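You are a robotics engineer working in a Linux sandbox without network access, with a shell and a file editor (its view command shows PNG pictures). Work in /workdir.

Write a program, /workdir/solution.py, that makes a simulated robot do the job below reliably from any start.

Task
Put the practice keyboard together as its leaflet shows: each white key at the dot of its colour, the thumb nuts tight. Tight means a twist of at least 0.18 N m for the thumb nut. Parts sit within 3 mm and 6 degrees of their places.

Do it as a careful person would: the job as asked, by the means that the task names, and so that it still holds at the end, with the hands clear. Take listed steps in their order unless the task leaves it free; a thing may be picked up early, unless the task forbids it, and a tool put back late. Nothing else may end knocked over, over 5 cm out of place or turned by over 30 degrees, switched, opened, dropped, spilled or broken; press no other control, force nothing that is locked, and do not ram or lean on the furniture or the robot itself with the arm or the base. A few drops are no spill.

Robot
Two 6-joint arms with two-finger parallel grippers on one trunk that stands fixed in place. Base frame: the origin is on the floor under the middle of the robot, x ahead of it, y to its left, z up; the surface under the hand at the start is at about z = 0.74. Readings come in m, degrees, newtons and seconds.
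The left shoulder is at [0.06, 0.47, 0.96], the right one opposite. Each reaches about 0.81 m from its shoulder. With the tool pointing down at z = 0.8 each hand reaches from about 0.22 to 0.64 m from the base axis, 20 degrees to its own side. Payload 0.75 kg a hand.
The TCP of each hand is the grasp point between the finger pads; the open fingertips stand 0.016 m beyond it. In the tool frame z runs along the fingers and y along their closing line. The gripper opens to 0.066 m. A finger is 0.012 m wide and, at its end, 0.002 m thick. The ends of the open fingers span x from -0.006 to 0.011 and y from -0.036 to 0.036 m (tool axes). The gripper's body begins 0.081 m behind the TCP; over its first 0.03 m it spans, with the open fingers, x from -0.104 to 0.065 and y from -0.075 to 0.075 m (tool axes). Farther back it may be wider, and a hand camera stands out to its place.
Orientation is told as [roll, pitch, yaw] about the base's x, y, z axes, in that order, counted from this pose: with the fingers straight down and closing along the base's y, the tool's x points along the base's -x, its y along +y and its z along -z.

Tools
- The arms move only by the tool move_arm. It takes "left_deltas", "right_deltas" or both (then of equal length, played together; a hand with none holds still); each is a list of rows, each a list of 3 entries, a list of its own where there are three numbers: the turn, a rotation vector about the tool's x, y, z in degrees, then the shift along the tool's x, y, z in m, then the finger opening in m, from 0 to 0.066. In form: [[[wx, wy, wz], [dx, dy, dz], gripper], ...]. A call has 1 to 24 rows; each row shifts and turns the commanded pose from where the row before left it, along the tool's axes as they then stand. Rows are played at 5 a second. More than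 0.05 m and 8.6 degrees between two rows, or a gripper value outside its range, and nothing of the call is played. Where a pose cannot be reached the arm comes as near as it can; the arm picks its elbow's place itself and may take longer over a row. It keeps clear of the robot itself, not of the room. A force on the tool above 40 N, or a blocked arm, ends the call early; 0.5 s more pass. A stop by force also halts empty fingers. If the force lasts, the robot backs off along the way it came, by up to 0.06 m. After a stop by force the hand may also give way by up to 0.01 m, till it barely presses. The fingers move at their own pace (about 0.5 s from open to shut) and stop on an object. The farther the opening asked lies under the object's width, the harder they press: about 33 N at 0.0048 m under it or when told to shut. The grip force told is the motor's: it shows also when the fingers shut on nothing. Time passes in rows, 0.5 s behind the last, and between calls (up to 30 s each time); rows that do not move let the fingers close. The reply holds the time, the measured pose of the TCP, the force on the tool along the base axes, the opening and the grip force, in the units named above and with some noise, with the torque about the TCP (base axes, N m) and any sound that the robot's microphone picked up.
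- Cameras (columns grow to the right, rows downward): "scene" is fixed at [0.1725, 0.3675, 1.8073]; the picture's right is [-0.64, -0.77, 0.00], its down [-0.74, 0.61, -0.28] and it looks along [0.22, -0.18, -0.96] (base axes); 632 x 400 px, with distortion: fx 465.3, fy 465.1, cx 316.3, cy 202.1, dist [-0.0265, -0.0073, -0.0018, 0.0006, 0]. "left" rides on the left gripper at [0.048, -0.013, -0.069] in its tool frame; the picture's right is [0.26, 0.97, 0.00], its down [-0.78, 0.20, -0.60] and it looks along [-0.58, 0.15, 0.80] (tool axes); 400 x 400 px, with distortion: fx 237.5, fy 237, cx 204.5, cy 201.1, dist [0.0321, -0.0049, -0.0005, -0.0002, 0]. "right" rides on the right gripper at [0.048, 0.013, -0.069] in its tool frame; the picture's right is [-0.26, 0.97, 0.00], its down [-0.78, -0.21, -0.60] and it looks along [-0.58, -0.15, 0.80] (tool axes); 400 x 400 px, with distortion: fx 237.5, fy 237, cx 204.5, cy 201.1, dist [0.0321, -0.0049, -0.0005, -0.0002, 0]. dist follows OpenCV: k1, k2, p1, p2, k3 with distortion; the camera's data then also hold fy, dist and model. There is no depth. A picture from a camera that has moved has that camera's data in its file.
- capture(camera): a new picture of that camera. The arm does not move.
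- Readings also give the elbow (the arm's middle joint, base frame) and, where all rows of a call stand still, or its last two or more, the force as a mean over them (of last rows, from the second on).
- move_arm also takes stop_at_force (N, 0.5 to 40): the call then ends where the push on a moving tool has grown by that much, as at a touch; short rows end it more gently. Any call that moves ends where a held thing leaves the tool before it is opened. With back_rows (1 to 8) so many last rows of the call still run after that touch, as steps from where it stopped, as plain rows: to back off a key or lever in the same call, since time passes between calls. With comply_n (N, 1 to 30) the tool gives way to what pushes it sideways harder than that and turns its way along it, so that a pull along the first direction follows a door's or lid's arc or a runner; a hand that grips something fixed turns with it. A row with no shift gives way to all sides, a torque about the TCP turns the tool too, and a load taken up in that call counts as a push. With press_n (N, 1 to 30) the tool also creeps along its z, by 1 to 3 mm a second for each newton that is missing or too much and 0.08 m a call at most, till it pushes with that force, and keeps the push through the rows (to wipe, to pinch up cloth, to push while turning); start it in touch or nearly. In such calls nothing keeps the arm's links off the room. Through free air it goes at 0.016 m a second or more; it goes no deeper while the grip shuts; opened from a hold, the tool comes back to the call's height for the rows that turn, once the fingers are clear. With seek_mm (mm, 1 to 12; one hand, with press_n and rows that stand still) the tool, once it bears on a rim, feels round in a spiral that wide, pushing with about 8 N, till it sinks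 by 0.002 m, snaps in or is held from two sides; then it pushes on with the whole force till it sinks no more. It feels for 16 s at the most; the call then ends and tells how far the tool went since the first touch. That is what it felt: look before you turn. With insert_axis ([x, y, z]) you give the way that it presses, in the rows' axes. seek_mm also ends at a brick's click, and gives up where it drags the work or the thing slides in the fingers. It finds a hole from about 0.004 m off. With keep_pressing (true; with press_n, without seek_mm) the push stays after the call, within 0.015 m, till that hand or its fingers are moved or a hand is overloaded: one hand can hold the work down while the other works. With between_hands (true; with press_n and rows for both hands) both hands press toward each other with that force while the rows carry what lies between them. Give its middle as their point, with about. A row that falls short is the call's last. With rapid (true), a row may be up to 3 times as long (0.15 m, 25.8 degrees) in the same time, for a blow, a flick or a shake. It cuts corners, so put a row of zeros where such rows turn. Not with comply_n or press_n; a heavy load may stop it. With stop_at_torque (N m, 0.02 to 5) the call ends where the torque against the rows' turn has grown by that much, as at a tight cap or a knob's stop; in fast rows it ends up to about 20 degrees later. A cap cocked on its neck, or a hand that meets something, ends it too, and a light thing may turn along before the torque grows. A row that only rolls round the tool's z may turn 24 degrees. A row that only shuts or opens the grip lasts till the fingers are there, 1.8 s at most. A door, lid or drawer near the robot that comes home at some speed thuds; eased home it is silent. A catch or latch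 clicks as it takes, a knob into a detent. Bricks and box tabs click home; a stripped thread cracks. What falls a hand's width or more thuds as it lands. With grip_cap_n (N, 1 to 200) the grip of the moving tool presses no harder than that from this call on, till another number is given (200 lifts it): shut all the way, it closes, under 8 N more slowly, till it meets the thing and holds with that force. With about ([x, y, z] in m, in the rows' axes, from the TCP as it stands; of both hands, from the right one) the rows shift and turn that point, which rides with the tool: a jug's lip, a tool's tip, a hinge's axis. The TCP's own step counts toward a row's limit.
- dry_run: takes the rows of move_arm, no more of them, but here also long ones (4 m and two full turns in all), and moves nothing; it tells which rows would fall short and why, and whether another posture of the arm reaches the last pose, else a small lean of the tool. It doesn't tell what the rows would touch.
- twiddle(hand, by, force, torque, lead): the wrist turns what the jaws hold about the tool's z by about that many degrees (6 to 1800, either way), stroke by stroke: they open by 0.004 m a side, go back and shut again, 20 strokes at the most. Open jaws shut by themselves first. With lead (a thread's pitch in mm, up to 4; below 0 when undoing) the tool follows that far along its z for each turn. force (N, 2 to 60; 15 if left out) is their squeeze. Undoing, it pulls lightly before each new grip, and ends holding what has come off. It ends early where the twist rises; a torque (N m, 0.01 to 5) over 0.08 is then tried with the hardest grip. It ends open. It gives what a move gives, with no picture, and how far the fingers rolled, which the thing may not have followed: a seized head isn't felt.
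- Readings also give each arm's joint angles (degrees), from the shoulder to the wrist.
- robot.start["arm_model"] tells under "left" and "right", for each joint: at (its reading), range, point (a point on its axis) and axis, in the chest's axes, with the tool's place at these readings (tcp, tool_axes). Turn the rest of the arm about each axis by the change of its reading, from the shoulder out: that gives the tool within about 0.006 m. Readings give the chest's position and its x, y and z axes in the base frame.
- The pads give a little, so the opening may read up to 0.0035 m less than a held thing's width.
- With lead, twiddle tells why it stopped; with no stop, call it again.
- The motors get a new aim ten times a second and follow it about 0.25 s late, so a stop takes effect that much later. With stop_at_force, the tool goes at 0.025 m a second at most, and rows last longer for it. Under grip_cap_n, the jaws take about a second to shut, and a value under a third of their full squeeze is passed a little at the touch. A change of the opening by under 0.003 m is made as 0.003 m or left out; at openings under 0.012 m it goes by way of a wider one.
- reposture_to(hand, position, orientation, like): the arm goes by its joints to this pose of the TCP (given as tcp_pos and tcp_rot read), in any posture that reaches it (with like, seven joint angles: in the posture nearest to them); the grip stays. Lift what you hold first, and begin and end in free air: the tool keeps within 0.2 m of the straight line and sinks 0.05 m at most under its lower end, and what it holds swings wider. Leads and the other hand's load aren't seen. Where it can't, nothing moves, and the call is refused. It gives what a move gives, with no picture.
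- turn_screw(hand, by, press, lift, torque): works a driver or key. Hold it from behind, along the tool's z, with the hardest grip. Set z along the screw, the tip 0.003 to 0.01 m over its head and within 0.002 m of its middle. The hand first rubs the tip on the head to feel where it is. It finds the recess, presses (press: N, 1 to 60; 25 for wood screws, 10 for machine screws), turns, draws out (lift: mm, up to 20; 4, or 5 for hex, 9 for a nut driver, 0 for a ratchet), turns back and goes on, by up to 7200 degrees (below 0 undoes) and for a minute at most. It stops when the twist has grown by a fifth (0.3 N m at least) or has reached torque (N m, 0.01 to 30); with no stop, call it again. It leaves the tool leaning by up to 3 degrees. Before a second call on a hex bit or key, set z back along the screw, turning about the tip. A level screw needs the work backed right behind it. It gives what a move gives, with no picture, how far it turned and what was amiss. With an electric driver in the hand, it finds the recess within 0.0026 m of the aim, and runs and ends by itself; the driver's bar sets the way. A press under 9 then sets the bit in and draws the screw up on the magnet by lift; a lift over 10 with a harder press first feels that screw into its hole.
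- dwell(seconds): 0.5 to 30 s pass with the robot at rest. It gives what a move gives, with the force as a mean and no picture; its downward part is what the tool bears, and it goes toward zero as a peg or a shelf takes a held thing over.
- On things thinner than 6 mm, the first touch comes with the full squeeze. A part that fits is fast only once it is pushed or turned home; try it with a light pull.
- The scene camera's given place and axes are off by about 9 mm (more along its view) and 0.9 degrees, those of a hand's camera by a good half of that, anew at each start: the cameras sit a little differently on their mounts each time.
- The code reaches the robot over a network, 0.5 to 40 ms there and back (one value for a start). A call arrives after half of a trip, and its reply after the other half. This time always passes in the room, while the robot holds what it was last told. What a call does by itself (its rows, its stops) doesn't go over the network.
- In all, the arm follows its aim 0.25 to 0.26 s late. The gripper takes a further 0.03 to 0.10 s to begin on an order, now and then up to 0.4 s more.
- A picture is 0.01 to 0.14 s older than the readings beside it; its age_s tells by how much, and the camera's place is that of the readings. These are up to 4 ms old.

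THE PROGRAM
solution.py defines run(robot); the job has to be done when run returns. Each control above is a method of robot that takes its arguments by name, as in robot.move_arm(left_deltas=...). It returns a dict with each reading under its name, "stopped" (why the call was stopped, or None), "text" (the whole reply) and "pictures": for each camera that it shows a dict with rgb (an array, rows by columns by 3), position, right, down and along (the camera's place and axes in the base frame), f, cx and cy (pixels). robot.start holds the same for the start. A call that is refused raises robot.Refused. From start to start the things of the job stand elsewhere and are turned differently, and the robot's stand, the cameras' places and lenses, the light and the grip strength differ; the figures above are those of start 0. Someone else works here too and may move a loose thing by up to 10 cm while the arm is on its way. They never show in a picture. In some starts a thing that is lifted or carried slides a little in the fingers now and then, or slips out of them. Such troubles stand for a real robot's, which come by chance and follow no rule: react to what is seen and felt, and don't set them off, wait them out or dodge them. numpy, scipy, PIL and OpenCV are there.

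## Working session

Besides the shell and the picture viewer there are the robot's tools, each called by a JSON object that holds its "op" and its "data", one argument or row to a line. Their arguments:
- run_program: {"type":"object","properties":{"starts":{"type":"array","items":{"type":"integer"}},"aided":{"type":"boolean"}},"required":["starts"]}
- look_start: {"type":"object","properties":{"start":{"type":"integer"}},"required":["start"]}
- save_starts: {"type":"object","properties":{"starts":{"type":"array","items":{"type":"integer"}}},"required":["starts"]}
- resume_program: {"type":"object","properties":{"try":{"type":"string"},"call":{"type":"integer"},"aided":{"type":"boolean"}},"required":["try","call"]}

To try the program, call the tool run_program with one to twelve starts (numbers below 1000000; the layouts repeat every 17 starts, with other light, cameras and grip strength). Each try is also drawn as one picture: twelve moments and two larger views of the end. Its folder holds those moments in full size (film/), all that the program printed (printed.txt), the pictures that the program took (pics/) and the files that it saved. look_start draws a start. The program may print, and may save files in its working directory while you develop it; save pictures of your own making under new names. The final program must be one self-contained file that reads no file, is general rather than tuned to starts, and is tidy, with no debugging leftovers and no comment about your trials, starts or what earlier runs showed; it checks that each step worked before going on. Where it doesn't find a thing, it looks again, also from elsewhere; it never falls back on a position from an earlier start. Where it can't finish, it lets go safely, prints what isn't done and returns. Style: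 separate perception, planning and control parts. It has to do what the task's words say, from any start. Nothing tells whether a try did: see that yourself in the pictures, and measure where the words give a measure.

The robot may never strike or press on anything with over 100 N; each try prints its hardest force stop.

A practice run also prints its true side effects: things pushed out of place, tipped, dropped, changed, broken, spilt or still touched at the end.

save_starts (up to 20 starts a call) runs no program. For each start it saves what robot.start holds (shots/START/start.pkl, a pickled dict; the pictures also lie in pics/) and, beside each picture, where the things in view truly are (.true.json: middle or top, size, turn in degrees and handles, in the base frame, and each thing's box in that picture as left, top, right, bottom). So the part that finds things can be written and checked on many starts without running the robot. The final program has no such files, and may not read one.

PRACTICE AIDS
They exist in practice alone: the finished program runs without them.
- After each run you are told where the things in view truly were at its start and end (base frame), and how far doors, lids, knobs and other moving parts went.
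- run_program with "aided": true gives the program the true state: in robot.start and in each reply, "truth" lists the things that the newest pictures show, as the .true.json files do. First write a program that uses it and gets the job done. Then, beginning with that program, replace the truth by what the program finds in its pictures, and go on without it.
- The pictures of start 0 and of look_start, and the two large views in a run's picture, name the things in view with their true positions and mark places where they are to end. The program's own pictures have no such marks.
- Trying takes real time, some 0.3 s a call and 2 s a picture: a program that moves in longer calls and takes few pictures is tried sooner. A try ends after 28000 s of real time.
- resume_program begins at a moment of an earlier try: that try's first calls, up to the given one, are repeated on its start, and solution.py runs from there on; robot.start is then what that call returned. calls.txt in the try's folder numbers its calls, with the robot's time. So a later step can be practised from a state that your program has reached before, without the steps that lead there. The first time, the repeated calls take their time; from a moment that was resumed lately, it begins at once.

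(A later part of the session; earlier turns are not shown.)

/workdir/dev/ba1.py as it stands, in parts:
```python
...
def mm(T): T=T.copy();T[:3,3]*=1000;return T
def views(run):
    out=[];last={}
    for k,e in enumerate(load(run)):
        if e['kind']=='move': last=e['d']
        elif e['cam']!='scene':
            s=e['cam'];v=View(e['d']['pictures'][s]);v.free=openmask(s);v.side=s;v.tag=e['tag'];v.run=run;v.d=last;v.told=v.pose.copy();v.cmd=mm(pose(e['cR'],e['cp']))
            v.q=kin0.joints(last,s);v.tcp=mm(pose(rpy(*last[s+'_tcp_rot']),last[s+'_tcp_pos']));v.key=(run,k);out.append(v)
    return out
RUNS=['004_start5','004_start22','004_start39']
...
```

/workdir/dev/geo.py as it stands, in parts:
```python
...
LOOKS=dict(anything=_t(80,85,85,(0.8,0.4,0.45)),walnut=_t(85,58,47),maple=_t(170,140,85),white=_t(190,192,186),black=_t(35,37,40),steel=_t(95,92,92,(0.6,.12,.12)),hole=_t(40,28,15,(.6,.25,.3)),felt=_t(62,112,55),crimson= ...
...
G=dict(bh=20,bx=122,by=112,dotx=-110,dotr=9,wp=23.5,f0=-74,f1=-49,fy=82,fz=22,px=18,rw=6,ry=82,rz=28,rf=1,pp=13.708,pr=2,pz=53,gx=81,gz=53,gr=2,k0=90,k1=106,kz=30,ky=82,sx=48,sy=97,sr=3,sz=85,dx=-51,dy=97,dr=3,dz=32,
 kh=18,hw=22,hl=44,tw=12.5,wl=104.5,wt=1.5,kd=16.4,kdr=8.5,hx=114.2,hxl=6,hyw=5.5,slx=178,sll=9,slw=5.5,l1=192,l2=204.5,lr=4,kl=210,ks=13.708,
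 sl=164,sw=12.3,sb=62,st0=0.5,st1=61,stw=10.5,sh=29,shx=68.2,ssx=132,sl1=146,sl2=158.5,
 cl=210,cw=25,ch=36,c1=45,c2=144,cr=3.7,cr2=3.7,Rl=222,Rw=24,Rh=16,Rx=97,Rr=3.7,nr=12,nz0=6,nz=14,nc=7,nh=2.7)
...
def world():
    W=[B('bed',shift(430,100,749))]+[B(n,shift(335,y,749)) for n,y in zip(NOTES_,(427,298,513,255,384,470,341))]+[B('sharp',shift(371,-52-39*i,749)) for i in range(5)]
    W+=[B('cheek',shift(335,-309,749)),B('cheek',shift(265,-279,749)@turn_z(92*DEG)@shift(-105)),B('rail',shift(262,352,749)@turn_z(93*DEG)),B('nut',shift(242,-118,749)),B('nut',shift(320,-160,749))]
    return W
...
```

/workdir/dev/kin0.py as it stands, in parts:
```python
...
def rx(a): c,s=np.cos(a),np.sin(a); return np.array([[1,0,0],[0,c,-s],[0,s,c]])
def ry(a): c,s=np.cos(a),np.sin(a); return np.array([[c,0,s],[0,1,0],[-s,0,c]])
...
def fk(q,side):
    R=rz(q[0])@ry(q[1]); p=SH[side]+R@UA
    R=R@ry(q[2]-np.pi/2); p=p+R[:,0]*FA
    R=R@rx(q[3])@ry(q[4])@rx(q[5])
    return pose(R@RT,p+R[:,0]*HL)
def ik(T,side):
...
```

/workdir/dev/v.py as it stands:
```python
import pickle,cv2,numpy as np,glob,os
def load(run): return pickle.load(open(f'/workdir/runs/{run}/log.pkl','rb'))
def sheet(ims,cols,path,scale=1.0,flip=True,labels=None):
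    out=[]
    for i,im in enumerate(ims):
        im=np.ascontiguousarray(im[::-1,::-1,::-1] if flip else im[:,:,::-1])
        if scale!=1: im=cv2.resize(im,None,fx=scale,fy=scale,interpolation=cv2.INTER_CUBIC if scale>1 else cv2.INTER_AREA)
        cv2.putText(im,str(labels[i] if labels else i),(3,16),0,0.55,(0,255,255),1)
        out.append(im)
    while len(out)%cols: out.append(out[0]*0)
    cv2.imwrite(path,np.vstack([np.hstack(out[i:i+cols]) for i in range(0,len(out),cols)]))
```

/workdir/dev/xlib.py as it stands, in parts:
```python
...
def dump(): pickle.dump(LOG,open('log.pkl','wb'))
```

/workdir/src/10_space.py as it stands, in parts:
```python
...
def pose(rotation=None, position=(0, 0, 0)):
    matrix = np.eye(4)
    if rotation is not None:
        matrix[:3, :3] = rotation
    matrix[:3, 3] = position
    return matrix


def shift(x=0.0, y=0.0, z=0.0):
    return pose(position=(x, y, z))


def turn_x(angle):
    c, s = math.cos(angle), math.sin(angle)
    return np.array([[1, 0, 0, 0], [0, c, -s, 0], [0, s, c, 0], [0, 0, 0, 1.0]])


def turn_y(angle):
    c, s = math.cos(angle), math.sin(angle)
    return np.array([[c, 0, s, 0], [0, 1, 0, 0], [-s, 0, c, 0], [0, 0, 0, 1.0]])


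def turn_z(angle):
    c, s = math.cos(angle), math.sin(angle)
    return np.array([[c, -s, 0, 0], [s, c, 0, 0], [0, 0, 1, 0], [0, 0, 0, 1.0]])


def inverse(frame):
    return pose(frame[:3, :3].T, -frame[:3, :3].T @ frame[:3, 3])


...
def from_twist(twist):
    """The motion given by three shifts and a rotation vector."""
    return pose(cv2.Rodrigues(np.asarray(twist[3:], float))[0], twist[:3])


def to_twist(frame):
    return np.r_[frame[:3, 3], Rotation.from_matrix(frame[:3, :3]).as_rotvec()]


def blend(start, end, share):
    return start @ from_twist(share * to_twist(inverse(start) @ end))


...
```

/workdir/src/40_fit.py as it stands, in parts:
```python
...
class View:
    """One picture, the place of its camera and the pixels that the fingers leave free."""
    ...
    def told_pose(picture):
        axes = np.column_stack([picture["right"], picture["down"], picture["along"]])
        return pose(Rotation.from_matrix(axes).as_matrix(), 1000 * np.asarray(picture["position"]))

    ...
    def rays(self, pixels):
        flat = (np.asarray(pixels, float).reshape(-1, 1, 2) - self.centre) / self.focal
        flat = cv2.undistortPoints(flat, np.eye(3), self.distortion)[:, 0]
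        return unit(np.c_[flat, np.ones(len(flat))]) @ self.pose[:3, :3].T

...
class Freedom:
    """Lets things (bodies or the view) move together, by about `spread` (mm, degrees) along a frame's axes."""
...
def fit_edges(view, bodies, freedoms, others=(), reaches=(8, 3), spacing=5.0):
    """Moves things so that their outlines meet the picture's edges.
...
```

```bash
cd /workdir
cat > dev/k1.py <<'E'
from ba1 import *
cams=pickle.load(open('dev/cams2.pkl','rb'));W=world()
for b,T in zip(W,cams['W']): b.pose=T
out=[]
for r in RUNS:
    for v in views(r):
        if v.key in cams:
            v.pose=cams[v.key];f=Freedom([v],v.pose,[8,8,8,3,3,3]);s=fit_edges(v,W,[f],reaches=(10,5,3,3))
            out.append(dict(run=r,side=v.side,tag=v.tag,cam=v.pose,told=v.told,tcp=v.tcp,cmd=v.cmd,q=v.q,n=len(v.edges.body),doubt=f.doubt,key=v.key))
pickle.dump(out,open('dev/kin.pkl','wb'))
E
python3 dev/k1.py; cat > dev/k2.py <<'E'
from ba1 import *
D=pickle.load(open('dev/kin.pkl','rb'))
def m_(T): T=T.copy();T[:3,3]/=1000;return T
S=np.array([1,1,1,DEG,DEG,DEG])
def lever(q):
    e=.3059*np.sin(q[1]+.196);f=q[1]+q[2]-np.pi/2;w=.3*np.cos(f)
    T=kin0.fk(np.r_[0,q[1:]],'left');t=T[:3,2]*.1
    ax3=np.array([np.cos(f),0,-np.sin(f)]);ax4=kin0.ry(f)@kin0.rx(q[3])@[0,1,0];m=np.cross(t,[0,0,-1])
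    return np.array([0,e*2.6+w*1.5+t[0],w*1.5+t[0],m@ax3,m@ax4,0])
for r in RUNS:
  for side in('left','right'):
    U=[d for d in D if d['run']==r and d['side']==side and d['n']>330]
    for d in U: d['q']=kin0.ik(m_(d['tcp']),side);d['qc']=kin0.ik(m_(d['cmd']),side);d['lv']=lever(d['q'])
    M=inverse(U[0]['tcp'])@U[0]['told']
    def res(x,U):
        return np.array([(lambda P,Q:np.r_[Q[:3,3]-P[:3,3],to_twist(Q@inverse(P))[3:]/DEG])(mm(kin0.fk(d['q']+(x[:6]+x[12:18]*d['lv'])*DEG,side)),d['cam']@inverse(M@from_twist(x[6:12]*S))) for d in U])
    A=[d for d in U if d['tag'][0]!='j']
    for sg in(1e-3,3):
        sig=np.r_[[3]*6,5,5,5,.5,.5,.5,[sg]*6]
        x=least_squares(lambda x:np.r_[x/sig,(res(x,A)/[1,1,1,.3,.3,.3]).ravel()],np.zeros(18),loss='soft_l1').x
        print(r,side,x,'rms',1.48*np.median(np.abs(res(x,A)),0))
    if r==RUNS[0] and side=='left':
        Mx=M@from_twist(x[6:12]*S)
        for d in U[:24:2]+U[36:]:
            qt=kin0.ik(m_(d['cam']@inverse(Mx)),side);print(d['tag'],((qt-d['q'])/DEG-x[:6]-x[12:]*d['lv']),(d['q']-d['qc'])/DEG,res(x,[d])[0,:3])
E
python3 dev/k2.py
```

```text
004_start5 left [ 1.06  0.62 -1.02 -1.43  2.23 -1.9  -0.96  4.35 -2.6   0.25  0.   -0.04 -0.   -0.   -0.   -0.    0.    0.  ] rms [0.58 1.27 0.67 0.11 0.23 0.13]
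004_start5 left [ 1.06  1.52 -1.27 -1.44  2.02 -1.88 -1.01  5.   -3.86  0.21  0.01 -0.04 -0.   -0.82  0.79 -0.78 -0.68  0.  ] rms [0.62 1.27 0.59 0.14 0.22 0.12]
bed [-0.06 -0.32  0.46  0.19 -0.21 -0.17] [-0.13 -0.81  0.44  0.27 -0.3  -0.36] [-0.7   1.09  0.12]
bed [ 0.01 -0.04  0.04  0.05  0.1   0.04] [-0.41 -0.77  0.32  0.29  0.03 -0.61] [-0.19  0.54  0.14]
bed [ 0.14 -0.2   0.36 -0.16 -0.15  0.32] [ 0.11 -1.11  0.75 -0.12 -0.13  0.27] [-0.08  1.32  0.04]
bed [-0.02  0.16 -0.21 -0.    0.2   0.1 ] [-0.31 -0.83  1.14 -0.31 -0.66 -0.09] [-0.02 -0.27 -0.39]
bed [ 0.08  1.14 -2.12 -0.24  1.35 -0.02] [-0.2  -0.71  0.66 -0.06 -0.51 -0.2 ] [ 1.34 -0.95 -0.02]
bed [ 0.16  0.17 -0.43 -0.21  0.54  0.13] [ 0.15  2.1  -0.98 -0.5   0.54 -0.06] [0.57 0.29 0.68]
bed [-0.13 -0.14  0.03  0.3   0.03 -0.17] [-0.22 -0.57  0.4  -0.18 -0.4  -0.02] [-0.1   0.13  0.86]
bed [ 0.22  1.56 -2.94 -0.4   1.81 -0.43] [ 0.23  0.11 -0.88 -0.03  0.19 -0.6 ] [1.9  0.48 0.18]
bed [-0.1  -0.02  0.04  0.2  -0.12  0.01] [ 0.24 -0.64  0.61 -0.28 -0.32  0.6 ] [ 0.01 -0.35 -0.07]
bed [-0.01  0.01 -0.03 -0.14  0.19  0.04] [-0.11  1.74 -0.66  0.12  0.52 -0.3 ] [-0.71 -0.2   0.22]
bed [ 0.27 -0.23  0.53  0.08 -0.58  0.22] [-0.46  1.13 -0.43  0.16 -0.21 -0.54] [ 0.53  1.95 -1.16]
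bed [-0.13  0.75 -1.2   0.03  0.62 -0.22] [ 0.24 -0.84  1.06 -0.76 -0.24  0.11] [ 1.93 -1.72 -0.48]
j0 [ 0.01  0.06 -0.17  0.02  0.26 -0.08] [-0.08 -0.42 -0.36 -0.04  0.28  0.19] [0.09 0.1  0.27]
j0 [ 0.01  0.11 -0.26  0.04  0.32 -0.13] [-0.2  -0.28 -0.25 -0.13 -0.02  0.37] [ 0.25 -0.    0.29]
j0 [ 0.04  0.11 -0.23 -0.01  0.31 -0.07] [ 0.11 -0.27 -0.23 -0.03  0.   -0.03] [0.27 0.17 0.22]
j0 [-0.07  0.06 -0.11  0.17  0.17 -0.22] [ 0.32 -0.25 -0.12 -0.25 -0.02  0.34] [-0.13  0.05 -0.04]
j0 [-0.01 -0.   -0.04  0.11  0.17 -0.05] [ 0.28 -0.15  0.14 -0.25 -0.37  0.25] [-0.07  0.43  0.2 ]
j0 [-0.02  0.03 -0.04  0.11  0.14 -0.08] [ 0.28 -0.13  0.11 -0.16 -0.31  0.16] [-0.09  0.35 -0.06]
j0 [-0.    0.   -0.01  0.07  0.09 -0.07] [-0.15 -0.13  0.17 -0.07 -0.31  0.23] [-0.    0.32  0.03]
j0 [ 0.    0.01 -0.02  0.07  0.11 -0.04] [-0.21 -0.15  0.22 -0.07 -0.35  0.22] [-0.02  0.35  0.06]
j1 [-0.05  0.02 -0.09  0.19  0.12 -0.18] [-0.02 -0.66  0.29 -0.28 -0.12  0.42] [0.16 0.06 0.26]
j1 [ 0.01 -0.   -0.04  0.09  0.1  -0.01] [-0.05 -0.9   0.26 -0.21 -0.27  0.26] [0.19 0.3  0.23]
j1 [ 0.01  0.03 -0.04  0.05  0.14 -0.04] [-0.01  0.19  0.22 -0.17 -0.13  0.38] [-0.01  0.38 -0.  ]
j1 [-0.03  0.04 -0.06  0.14  0.14 -0.1 ] [ 0.02  1.22  0.15 -0.17 -0.04  0.41] [-0.01  0.32 -0.09]
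j1 [-0.06  0.   -0.04  0.11  0.12 -0.17] [ 0.05  1.7   0.09 -0.3   0.04  0.49] [-0.23  0.08  0.14]
j1 [-0.04  0.1  -0.09  0.08  0.19 -0.08] [ 0.04  1.72  0.11 -0.19  0.16  0.53] [-0.3   0.2  -0.44]
j1 [-0.02  0.03 -0.1   0.04  0.17 -0.08] [ 0.06  0.38  0.11 -0.16 -0.13  0.14] [-0.11  0.01  0.25]
j1 [-0.08  0.01 -0.06  0.17  0.13 -0.23] [ 0.1  -0.55  0.01 -0.07 -0.11  0.23] [-0.15  0.03  0.24]
j2 [-0.09  0.04 -0.12  0.19  0.2  -0.13] [ 0.11 -0.48 -0.56 -0.19 -0.13  0.2 ] [-0.15 -0.02  0.2 ]
j2 [-0.06  0.01 -0.08  0.15  0.22 -0.1 ] [ 0.13 -0.41 -0.35 -0.21 -0.15  0.23] [-0.22  0.22  0.28]
j2 [-0.02  0.09 -0.2   0.12  0.3  -0.04] [ 0.07 -0.38  0.61 -0.15 -0.17  0.15] [0.17 0.16 0.24]
j2 [-0.02  0.03 -0.07  0.1   0.19 -0.06] [ 0.08 -0.34  0.24 -0.13 -0.09  0.14] [-0.14  0.32  0.07]
j2 [-0.04  0.05 -0.13  0.04  0.2  -0.08] [ 0.12 -0.33  0.4  -0.1  -0.15  0.17] [-0.18 -0.12  0.19]
j2 [ 0.04  0.08 -0.24 -0.05  0.35  0.04] [ 0.1  -0.24  0.58 -0.11 -0.09  0.16] [0.12 0.11 0.46]
j2 [-0.01  0.05 -0.17  0.02  0.25 -0.05] [ 0.13 -0.29 -0.02 -0.2  -0.2   0.23] [ 0.   -0.05  0.39]
j2 [-0.06  0.01 -0.07  0.14  0.16 -0.18] [ 0.14 -0.23 -0.2  -0.29 -0.1   0.27] [-0.19  0.07  0.25]
j3 [-0.04  0.04 -0.15  0.12  0.23 -0.17] [ 0.11 -0.22 -0.12 -0.27 -0.16  0.15] [0.02 0.06 0.38]
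j3 [-0.04 -0.   -0.04  0.11  0.18 -0.12] [ 0.08 -0.16 -0.19 -0.42 -0.11  0.09] [-0.25  0.27  0.24]
j3 [-0.04  0.02 -0.12  0.14  0.21 -0.13] [ 0.01 -0.16 -0.12  0.1  -0.01  0.27] [0.03 0.13 0.4 ]
j3 [-0.04  0.   -0.03  0.11  0.09 -0.11] [ 0.01 -0.12 -0.19  0.03  0.09  0.19] [-0.09  0.13  0.1 ]
j3 [-0.06  0.   -0.03  0.13  0.13 -0.12] [ 0.04 -0.11 -0.16  0.02  0.03  0.22] [-0.21  0.16  0.13]
j3 [-0.01  0.01 -0.05  0.06  0.15  0.  ] [ 0.03 -0.12 -0.13  0.   -0.02  0.29] [-0.12  0.28  0.12]
j3 [-0.05  0.04 -0.09  0.14  0.16 -0.14] [ 0.08 -0.09 -0.14 -0.39 -0.02  0.35] [-0.05  0.08  0.1 ]
j3 [-0.04  0.01 -0.09  0.09  0.18 -0.14] [ 0.1  -0.08 -0.1  -0.63 -0.07  0.49] [-0.11  0.11  0.32]
j4 [-0.02  0.03 -0.07  0.09  0.16 -0.08] [ 0.11 -0.08  0.03 -0.27 -0.44  0.53] [-0.08  0.25  0.1 ]
j4 [-0.03  0.02 -0.07  0.19  0.17 -0.15] [ 0.11 -0.04  0.02 -0.26 -0.44  0.44] [0.11 0.38 0.22]
j4 [-0.02  0.05 -0.11  0.08  0.18 -0.07] [ 0.11 -0.08  0.05 -0.17  0.31  0.39] [0.01 0.13 0.1 ]
j4 [-0.07  0.08 -0.16  0.12  0.24 -0.15] [ 0.15 -0.08  0.04 -0.21  0.52  0.45] [-0.14 -0.08  0.13]
j4 [-0.04  0.03 -0.1   0.11  0.22 -0.13] [ 0.08 -0.01 -0.05 -0.07  0.12  0.22] [-0.16  0.23  0.17]
j4 [-0.02  0.07 -0.17  0.03  0.24 -0.07] [ 0.08 -0.03 -0.04 -0.04  0.59  0.21] [-0.02 -0.05  0.24]
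j4 [-0.04 -0.01 -0.01  0.09  0.06 -0.15] [ 0.09  0.03 -0.09 -0.14 -0.17  0.27] [-0.14  0.07  0.14]
j4 [-0.03  0.06 -0.11  0.12  0.16 -0.08] [ 0.08 -0.01 -0.01 -0.25 -0.37  0.2 ] [0.06 0.1  0.04]
j5 [-0.04  0.08 -0.16  0.13  0.25 -0.12] [ 0.08 -0.03  0.09 -0.26 -0.45 -0.05] [0.01 0.11 0.1 ]
j5 [-0.04  0.05 -0.09  0.11  0.11 -0.15] [ 0.07  0.03 -0.01 -0.23 -0.26 -0.22] [0.04 0.01 0.  ]
j5 [-0.02  0.05 -0.08  0.1   0.13 -0.14] [ 0.06  0.01  0.06 -0.23 -0.32  0.61] [ 0.03  0.13 -0.01]
j5 [-0.03  0.05 -0.08  0.12  0.18 -0.11] [ 0.05  0.03  0.05 -0.22 -0.33  0.45] [-0.06  0.27 -0.  ]
j5 [-0.01  0.06 -0.11  0.1   0.23 -0.12] [ 0.04  0.03  0.11 -0.22 -0.38  0.4 ] [-0.02  0.31  0.07]
j5 [-0.02 -0.04  0.06  0.11  0.01 -0.07] [ 0.04  0.12 -0.06 -0.18 -0.18  0.43] [-0.09  0.33  0.04]
j5 [-0.01 -0.01  0.02  0.09  0.04 -0.06] [ 0.04  0.09 -0.02 -0.19 -0.19  0.08] [-0.01  0.33 -0.01]
j5 [-0.04  0.02 -0.04  0.14  0.14 -0.13] [ 0.06  0.07  0.03 -0.19 -0.21  0.05] [-0.14  0.28  0.04]
004_start5 right [ 1.04  0.83 -1.49 -2.87  1.28  2.51  0.77  4.1   3.32 -0.78  0.54  0.45  0.   -0.   -0.    0.   -0.    0.  ] rms [0.52 0.62 0.51 0.12 0.15 0.1 ]
004_start5 right [ 1.05  1.17 -1.53 -2.88  1.26  2.52  0.76  4.35  2.91 -0.79  0.55  0.46  0.   -0.26  0.06  0.18 -0.51  0.  ] rms [0.45 0.63 0.29 0.11 0.12 0.1 ]
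004_start22 left [ 1.08  0.67 -1.   -1.44  2.18 -2.21  3.28 -3.12  3.71 -0.02  0.15  0.01  0.   -0.   -0.   -0.    0.    0.  ] rms [0.4  1.22 0.68 0.15 0.2  0.09]
004_start22 left [ 1.09  1.63 -1.28 -1.45  1.96 -2.19  3.26 -2.5   2.43 -0.06  0.16  0.02  0.   -0.87  0.85 -0.91 -1.4   0.  ] rms [0.5  1.12 0.44 0.23 0.2  0.09]
004_start22 right [ 1.04  0.96 -1.38 -2.9   1.1   2.43  0.33 -1.55  5.13  0.04  0.28  0.28 -0.   -0.   -0.    0.   -0.    0.  ] rms [0.2  0.39 0.43 0.22 0.13 0.09]
004_start22 right [ 1.05  1.31 -1.34 -2.91  1.09  2.44  0.31 -1.27  4.64  0.02  0.29  0.29 -0.   -0.25 -0.23  0.01 -1.24  0.  ] rms [0.27 0.52 0.36 0.2  0.08 0.09]
004_start39 left [ 1.06  0.62 -0.93 -1.42  2.09 -1.78 -5.25 -3.74  6.67 -0.2   0.2   0.13 -0.   -0.   -0.   -0.    0.    0.  ] rms [0.58 1.37 0.89 0.14 0.18 0.13]
004_start39 left [ 1.06  1.52 -1.17 -1.42  1.89 -1.77 -5.28 -3.15  5.42 -0.24  0.21  0.14 -0.   -0.8   0.73 -1.   -1.62  0.  ] rms [0.47 1.16 0.45 0.2  0.22 0.12]
004_start39 right [  0.98   0.78  -1.32  -2.81   1.13   2.47   3.77  -0.54 -19.49  -0.12  -0.1   -0.04   0.    -0.    -0.     0.    -0.     0.  ] rms [0.32 0.52 0.27 0.15 0.18 0.16]
004_start39 right [  0.99   0.95  -1.34  -2.82   1.11   2.47   3.77  -0.39 -19.74  -0.13  -0.09  -0.04  -0.    -0.13   0.05  -0.02  -0.79   0.  ] rms [0.35 0.51 0.16 0.15 0.18 0.16]
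```

```bash
cd /workdir
cat >> dev/k2.py <<'E'
    if 'MM' not in globals(): MM={}
    MM[r,side]=M@from_twist(x[6:12]*S);print('MOUNT',r,side,MM[r,side][:3,3],M[:3,3],Rotation.from_matrix(MM[r,side][:3,:3]).as_euler('ZXZ',degrees=True))
pickle.dump(MM,open('dev/mounts.pkl','wb'))
E
python3 dev/k2.py | grep MOUNT; python3 - <<'E'
import sys; sys.path.insert(0,'dev')
from ba1 import *
V=[v for v in views(RUNS[0]) if v.tag=='fing']
sheet([(255*(v.rgb/255)**.6).astype(np.uint8) for v in V[:6]],3,'pics/a.png',1.5,labels=[v.d['left_grip_width'] for v in V[:6]])
E
```

```text
MOUNT 004_start5 left [ 46.84 -13.5  -75.7 ] [ 48.74 -12.96 -69.62] [-104.89   36.51 -179.99]
MOUNT 004_start5 right [ 42.67  12.39 -69.82] [ 47.92  12.99 -69.54] [ -76.01   37.54 -178.96]
MOUNT 004_start22 left [ 48.93  -9.18 -66.51] [ 47.56 -12.19 -69.95] [-105.08   36.7  -179.71]
MOUNT 004_start22 right [ 45.67  13.31 -64.81] [ 47.44  13.46 -69.29] [ -75.72   36.68 -179.32]
MOUNT 004_start39 left [ 46.11 -18.09 -63.52] [ 48.14 -13.16 -69.74] [-105.12   36.84 -179.64]
MOUNT 004_start39 right [ 54.76  18.45 -79.68] [ 44.02  11.73 -64.09] [-75.08  36.79 179.85]
```

View /workdir/pics/a.png

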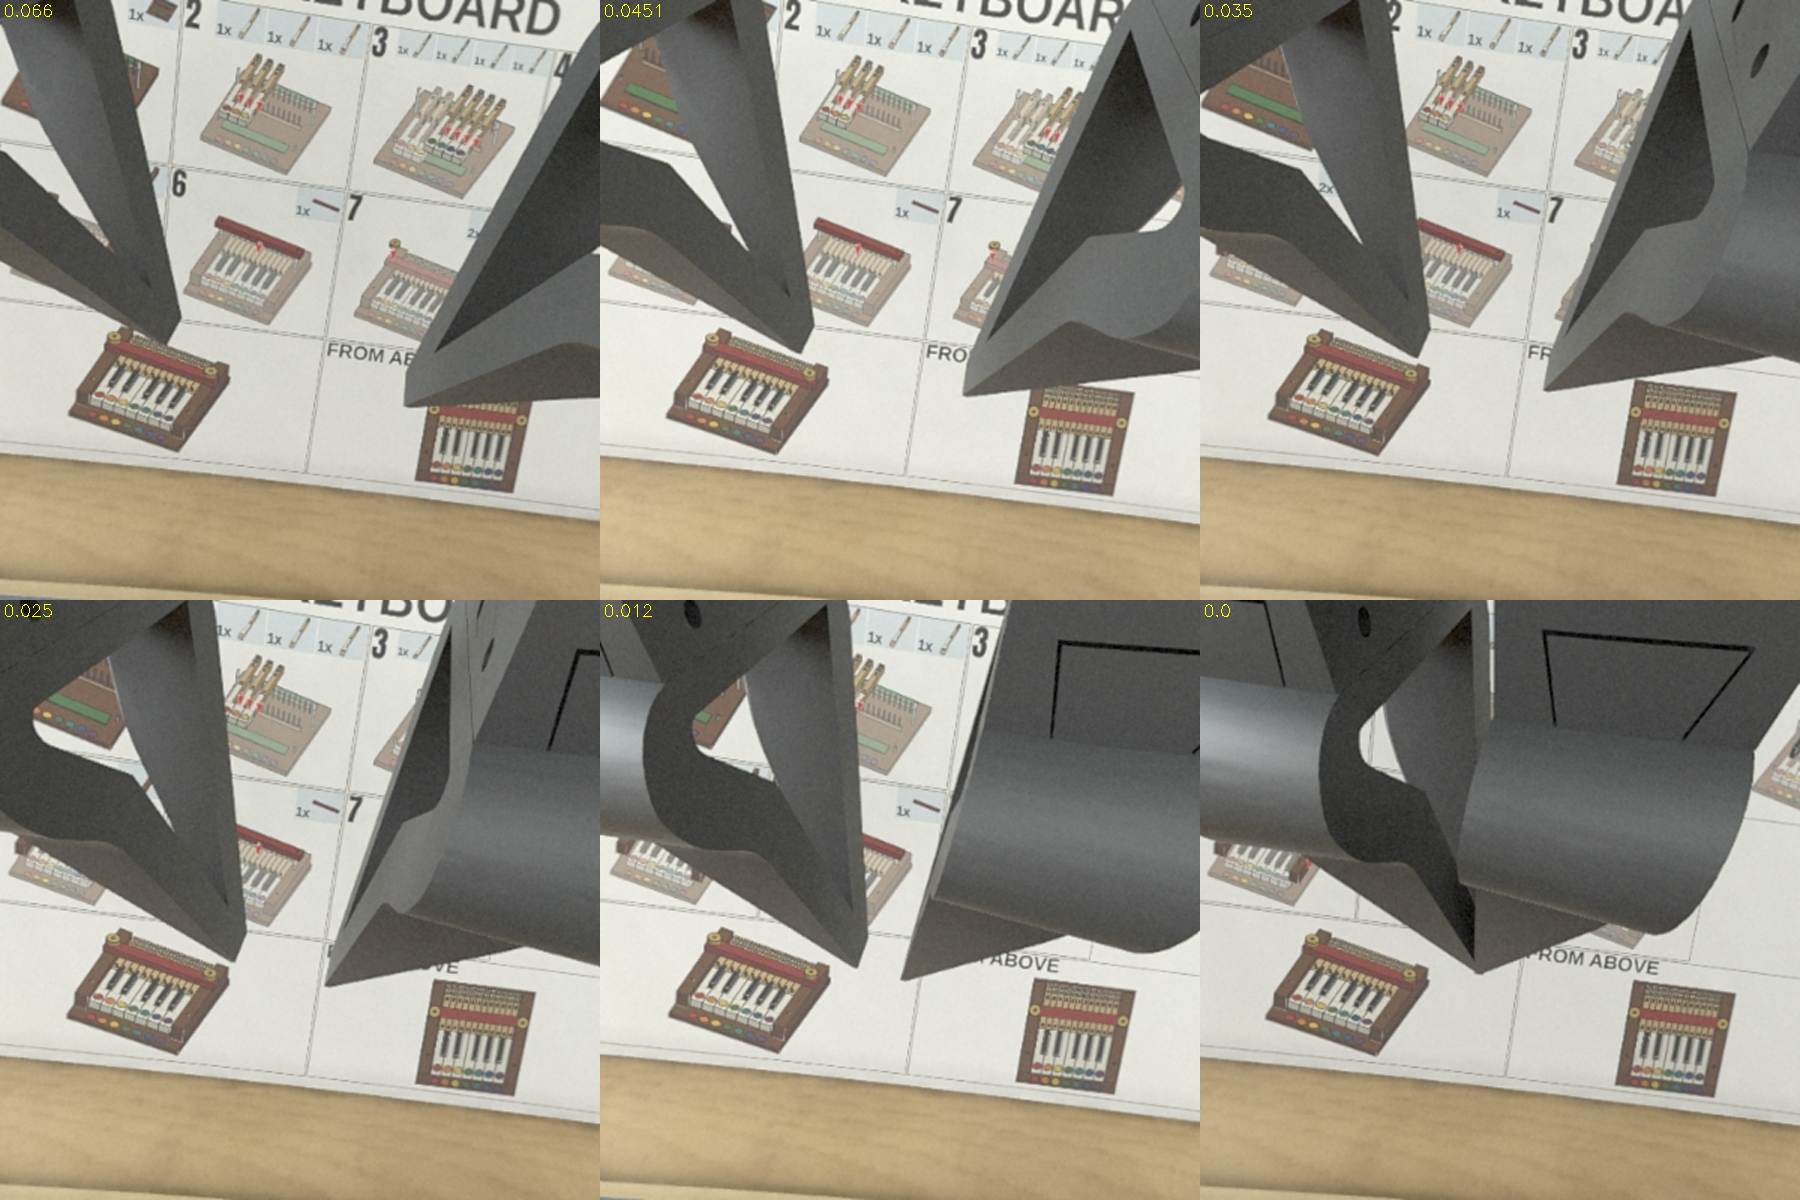

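```bash
cd /workdir && cat > dev/f1.py <<'E'
from ba1 import *
MM=pickle.load(open('dev/mounts.pkl','rb'))
V=[v for v in views(RUNS[0]) if v.tag=='fing'];v=V[0];v.pose=MM[RUNS[0],'left'];o=v.pose[:3,3]
ray=lambda p:v.rays([399-((np.array(p)%600+.5)/1.5-.5)])[0]
def on(p,y): d=ray(p);return o+d*(y-o[1])/d[1]
def tri(obs,s):
    A=np.zeros((3,3));b=np.zeros(3)
    for g,p in obs: d=ray(p);P=np.eye(3)-np.outer(d,d);A+=P;b+=P@(o-[0,s*g/2,0])
    return np.linalg.solve(A,b)
print('tip near',tri([(66,(168,346)),(45,(802,353)),(25,(235,963)),(12,(858,968)),(0,(1477,972))],1),tri([(66,(405,405)),(45,(963,396)),(25,(326,986)),(12,(901,979))],-1))
print('tip far',tri([(66,(181,319)),(45,(814,326)),(25,(246,933)),(12,(867,938))],1))
print('knee',tri([(45,(667,163)),(35,(1300,168)),(25,(133,775)),(12,(775,783)),(0,(1424,791))],1),tri([(45,(1087,237)),(35,(1645,229)),(25,(401,822))],-1))
for p in [(235,963),(246,933),(213,600),(108,848),(85,840),(35,840),(0,825)]: print(p,on(p,12.5))
for p in [(760,858),(735,850),(700,850),(665,828),(645,780),(648,720),(668,683),(630,600),(833,600)]: print(p,on(p,6))
for p,q in [((700,850),(1655,935)),((668,683),(1753,750))]:
    X=on(p,6);d=ray(q);t=(X-o)[[0,2]]@d[[0,2]]/(d[[0,2]]@d[[0,2]]);print('outer',X,o+t*d)
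a,b=on((235,963),12.5),on((108,848),12.5);n=np.cross(a-b,[0,1,0])
for g,p in [(25,(20,838)),(25,(520,947)),(66,(0,252)),(66,(599,398)),(45,(1199,370)),(45,(601,235))]:
    d=ray(p);X=o+d*((a-o)@n)/(d@n);print('edge',X[0].round(1),(abs(X[1])-g/2).round(1),X[2].round(1))
E
python3 dev/f1.py
```

```text
tip near [ 7.48  1.04 15.86] [ 8.74  0.08 13.57]
tip far [-1.46  0.84 14.58]
knee [ 12.23   4.99 -47.07] [ 10.87  -5.38 -45.79]
(235, 963) [ 9.13 12.5  12.6 ]
(246, 933) [-0.09 12.5  11.76]
(213, 600) [ -9.6   12.5  -60.28]
(108, 848) [ 25.7   12.5  -47.94]
(85, 840) [ 27.53  12.5  -50.84]
(35, 840) [ 31.48  12.5  -54.56]
(0, 825) [ 32.84  12.5  -57.36]
(760, 858) [ 26.12   6.   -48.64]
(735, 850) [ 28.59   6.   -52.26]
(700, 850) [ 31.72   6.   -55.39]
(665, 828) [ 33.14   6.   -58.92]
(645, 780) [ 32.39   6.   -62.16]
(648, 720) [ 29.96   6.   -64.64]
(668, 683) [ 27.24   6.   -65.57]
(630, 600) [ 27.12   6.   -69.52]
(833, 600) [ -0.76   6.   -62.86]
outer [ 31.72   6.   -55.39] [ 32.28 -20.85 -55.  ]
outer [ 27.24   6.   -65.57] [ 27.29 -21.82 -65.48]
edge 25.0 13.1 -45.4
edge 24.8 18.0 -44.7
edge 23.1 2.3 -38.5
edge 21.8 11.8 -33.5
edge 24.4 15.8 -43.1
edge 24.9 6.0 -45.1
```

```bash
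cd /workdir
cat > src/30_kinematics.py <<'E'
# ======================================================================
# The arms' geometry
# ======================================================================

UPPER_ARM, FOREARM, HAND = (59.55, 0.0, 300.0), 300.0, 199.7
FINGERS_DOWN = np.diag([-1.0, 1.0, -1.0, 1.0])
FINGER_TIP = 16.0
WIDE_OPEN = 66.0


class Kinematics:
    """One arm's geometry, with the errors of its joint readings and of its camera's mount."""

    # Spread of the joints' offsets (degrees), of their sag (degrees per metre of lever) and of the mount (mm, degrees).
    ERROR_SPREAD = np.array([2.0] * 6 + [0.5] * 3 + [4, 4, 9, 0.6, 0.6, 0.6])

    def __init__(self, model, chest):
        def real(name):
            return np.delete(np.array(model[name], float), 2, 0)

        self.shoulder = 1000 * (real("point")[1] + chest)
        self.signs = np.ones(6)
        self.signs[[0, 3, 5]] = np.sign(real("axis")[0, 2])
        self.limits = real("range") * DEG
        self.errors = np.zeros(len(self.ERROR_SPREAD))
        self.told_mount = np.eye(4)

    def forward(self, joints):
        upper = shift(*self.shoulder) @ turn_z(joints[0]) @ turn_y(joints[1]) @ shift(*UPPER_ARM)
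        wrist = upper @ turn_y(joints[2] - np.pi / 2) @ shift(FOREARM) @ turn_x(joints[3]) @ turn_y(joints[4])
        return wrist @ turn_x(joints[5]) @ shift(HAND) @ turn_y(np.pi / 2)

    def backward(self, tool):
        """The joint angles of a tool pose, elbow up; None beyond the stretched arm."""
        wrist = tool[:3, 3] - HAND * tool[:3, 2] - self.shoulder
        span, upper = math.hypot(*wrist), math.hypot(*UPPER_ARM)
        if not 50 < span < upper + FOREARM:
            return None
        waist, rise = math.atan2(wrist[1], wrist[0]), math.asin(wrist[2] / span)
        at_shoulder = math.acos((upper ** 2 + span ** 2 - FOREARM ** 2) / (2 * upper * span))
        slope = math.acos((FOREARM ** 2 + span ** 2 - upper ** 2) / (2 * FOREARM * span)) - rise
        shoulder = math.atan2(UPPER_ARM[2], UPPER_ARM[0]) - rise - at_shoulder
        rest = (turn_z(waist) @ turn_y(slope)).T @ tool @ turn_y(-np.pi / 2)
        return np.array([waist, shoulder, slope - shoulder + np.pi / 2, math.atan2(rest[1, 0], -rest[2, 0]),
                         math.acos(min(1.0, rest[0, 0])), math.atan2(rest[0, 1], rest[0, 2])])

    def _misreading(self, joints):
        slope = joints[1] + joints[2] - np.pi / 2
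        hand = 0.1 * math.cos(slope + joints[4])
        forearm = 0.45 * math.cos(slope) + hand
        sag = self.errors[6:9] * (0.8 * math.sin(joints[1] + 0.2) + forearm - 1, forearm - 0.3, hand)
        return (self.errors[:6] + (0, sag[0], sag[1], 0, sag[2], 0)) * DEG

    def tool(self, joints):
        """Where the tool truly is at these joint readings."""
        return self.forward(joints + self._misreading(joints))

    def joints(self, tool, margin=0.0):
        """The joint readings that truly give this tool pose, or None. The margin is in degrees."""
        joints = self.backward(tool)
        if joints is None:
            return None
        joints = joints - self._misreading(joints - self._misreading(joints))
        room = np.minimum(joints - self.limits[:, 0], self.limits[:, 1] - joints) / DEG
        return joints if (room > np.array([2, 1.2, 18, 2, 2, 1.5]) + margin * np.array([1, 1, 2, 1, 1, 1])).all() else None

    @property
    def mount(self):
        return self.told_mount @ from_twist(self.errors[9:] * (1, 1, 1, DEG, DEG, DEG))


E
cat > src/70_arm.py <<'E'
# ======================================================================
# Control: moving a soft, sticky arm precisely
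# ======================================================================

class Arm:
    """Moves one arm by its joints, leading each by as much as its friction holds it back."""

    def __init__(self, robot, side):
        self.robot, self.side = robot, side
        self.kinematics = Kinematics(robot.start["arm_model"][side], robot.start["chest position"])
        self.lead = np.array([[-0.25, -1.6, -0.5, -0.3, -0.4, -0.4], [0.15, 0.7, 0.5, 0.3, 0.4, 0.3]]) * DEG
        self.correction = np.eye(4)
        self.opening = WIDE_OPEN
        self._read(robot.start)
        self.command = self.joints.copy()
        camera = View.told_pose(robot.start["pictures"][side])
        self.kinematics.told_mount = inverse(self.kinematics.forward(self.joints)) @ camera

    def _read(self, reply):
        self.reply = reply
        rotation = Rotation.from_euler("xyz", reply[self.side + "_tcp_rot"], degrees=True).as_matrix()
        told = pose(rotation, 1000 * np.array(reply[self.side + "_tcp_pos"])) @ FINGERS_DOWN
        coarse = np.delete(reply[self.side + "_joint angles"], 2) * self.kinematics.signs * DEG
        fine = self.kinematics.backward(told)
        self.joints = fine if fine is not None and np.abs(fine - coarse).max() < DEG else coarse
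        self.width = 1000 * reply[self.side + "_grip_width"]

    @property
    def tool(self):
        return self.correction @ self.kinematics.tool(self.joints)

    def solve(self, tool):
        return self.kinematics.joints(inverse(self.correction) @ tool)

    def _rows(self, start, end):
        twist = to_twist(inverse(self.kinematics.forward(start)) @ self.kinematics.forward(end))
        if np.linalg.norm(twist[:3]) > 49 or np.linalg.norm(twist[3:]) > 8.5 * DEG:
            return self._rows(start, (start + end) / 2) + self._rows((start + end) / 2, end)
        return [[(twist[3:] / DEG).tolist(), (twist[:3] / 1000).tolist(), self.opening / 1000]]

    def _send(self, commands, **options):
        rows = [row for pair in zip([self.command, *commands], commands) for row in self._rows(*pair)]
        self.command = commands[-1].copy()
        for first in range(0, len(rows), 24):
            self._read(self.robot.move_arm(**{self.side + "_deltas": rows[first:first + 24]}, **options))
            if self.reply["stopped"] or "out of reach" in self.reply["text"]:
                self.command = self.joints.copy()
                return False
        return True

    def follow(self, path):
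        """Goes through joint readings, one a row. Returns whether the move ran to its end."""
        steps = np.diff([self.joints, *path], axis=0)
        share = np.clip(0.5 + steps / (0.06 * DEG), 0, 1)
        leads = self.lead[0] + share * (self.lead[1] - self.lead[0])
        commands = list(path + leads)
        if len(path) > 1:
            commands.insert(0, self.joints + leads[0])
        before = self.joints
        if not self._send(commands):
            return False
        way = (steps[-1] > 0).astype(int)
        driven = (np.abs(steps[-1]) > 0.03 * DEG)
        index = np.arange(6)
        self.lead[way, index] += 0.5 * driven * np.clip(path[-1] - self.joints, -0.4 * DEG, 0.4 * DEG)
        return True


E
cat > dev/x3.py <<'E'
def run(robot):
    import pickle
    rng=np.random.default_rng(0); L=Arm(robot,'left'); log=[]
    def rec(tag,T):
        log.append((tag,T,L.tool,L.solve(T),L.joints.copy(),L.command.copy(),L.lead.copy(),L.reply['left_ft_force'],L.reply['clock']))
    def line(T,n,tag):
        A=L.tool; L.follow([L.solve(blend(A,T,1-(1-(k+1)/n)**1.6)) for k in range(n)]); rec(tag,T)
    for p,yaw,pitch in (((440,150,900),0,-10),((450,40,890),180,22),((400,300,880),0,0),((470,100,890),180,10)):
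        T0=shift(*p)@turn_z(yaw*DEG)@turn_y(pitch*DEG)@FINGERS_DOWN
        q=L.solve(shift(z=40)@T0); L.follow(list(np.linspace(L.joints,q,24)[1:])); rec('far',shift(z=40)@T0)
        for rep in range(3):
            T=shift(*rng.normal(size=2)*6)@T0
            line(T,5,'down')
            for i in range(6): line(T,1,'fix')
            for i in range(4): T=shift(z=-3)@T; line(T,1,'step')
            T=shift(z=-10)@T; line(T,3,'ins')
            T=shift(z=12)@T; line(T,3,'up')
            T=shift(z=50)@T; line(T,4,'up2')
    pickle.dump(log,open('log.pkl','wb'))
    print(robot.dry_run(left_deltas=[[[0,0,0],[0,0,0.01],0.066]]))
E
cat > src/15_looks.py <<'E'
# ======================================================================
# Colours of the materials
# ======================================================================

E
python3 - <<'E'
import sys; sys.path.insert(0,'dev')
from geo import *
open('src/15_looks.py','a').write('LOOKS = {\n'+''.join(f'    "{k}": ({", ".join("%.2f"%x for x in v)}),\n' for k,v in LOOKS.items())+'}\n\n\n')
E
cat src/*.py dev/x3.py > solution.py
```

```text
(no output)
```

{"op": "run_program", "data": {
  "starts": [5]
}}

```text
start 5: the program ran to its end; ended at 177 s after 173 calls; force stops 0; side effects: none; picture: runs/005_start5/film.png
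truly, at the start (base frame, m): key bed middle [0.43, 0.1, 0.791], turned -90.0 degrees; do key middle [0.44, 0.427, 0.758], turned -90.0 degrees; re key middle [0.44, 0.298, 0.758], turned -90.0 degrees; mi key middle [0.44, 0.513, 0.758], turned -90.0 degrees; fa key middle [0.44, 0.255, 0.758], turned -90.0 degrees; sol key middle [0.44, 0.384, 0.758], turned -90.0 degrees; la key middle [0.44, 0.47, 0.758], turned -90.0 degrees; si key middle [0.44, 0.341, 0.758], turned -90.0 degrees; sharp key middle [0.453, -0.052, 0.763], turned -90.0 degrees; sharp key middle [0.453, -0.091, 0.763], turned -90.0 degrees; sharp key middle [0.453, -0.13, 0.763], turned -90.0 degrees; sharp key middle [0.453, -0.169, 0.763], turned -90.0 degrees; sharp key middle [0.453, -0.208, 0.763], turned -90.0 degrees; cheek block middle [0.265, -0.279, 0.767], turned 2.0 degrees; cheek block middle [0.44, -0.309, 0.767], turned -90.0 degrees; key stop rail middle [0.262, 0.352, 0.757], turned 93.0 degrees
truly, at the end (base frame, m): key bed middle [0.43, 0.1, 0.791], turned -90.0 degrees; do key middle [0.44, 0.427, 0.758], turned -90.0 degrees; re key middle [0.44, 0.298, 0.758], turned -90.0 degrees; mi key middle [0.44, 0.513, 0.758], turned -90.0 degrees; fa key middle [0.44, 0.255, 0.758], turned -90.0 degrees; sol key middle [0.44, 0.384, 0.758], turned -90.0 degrees; la key middle [0.44, 0.47, 0.758], turned -90.0 degrees; si key middle [0.44, 0.341, 0.758], turned -90.0 degrees; sharp key middle [0.453, -0.052, 0.763], turned -90.0 degrees; sharp key middle [0.453, -0.091, 0.763], turned -90.0 degrees; sharp key middle [0.453, -0.13, 0.763], turned -90.0 degrees; sharp key middle [0.453, -0.169, 0.763], turned -90.0 degrees; sharp key middle [0.453, -0.208, 0.763], turned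 -90.0 degrees; cheek block middle [0.265, -0.279, 0.767], turned 2.0 degrees; cheek block middle [0.44, -0.309, 0.767], turned -90.0 degrees; key stop rail middle [0.262, 0.352, 0.757], turned 93.0 degrees
{'stopped': None, 'text': 'every row is in reach', 'every row is in reach': '', 'pictures': {}}
```

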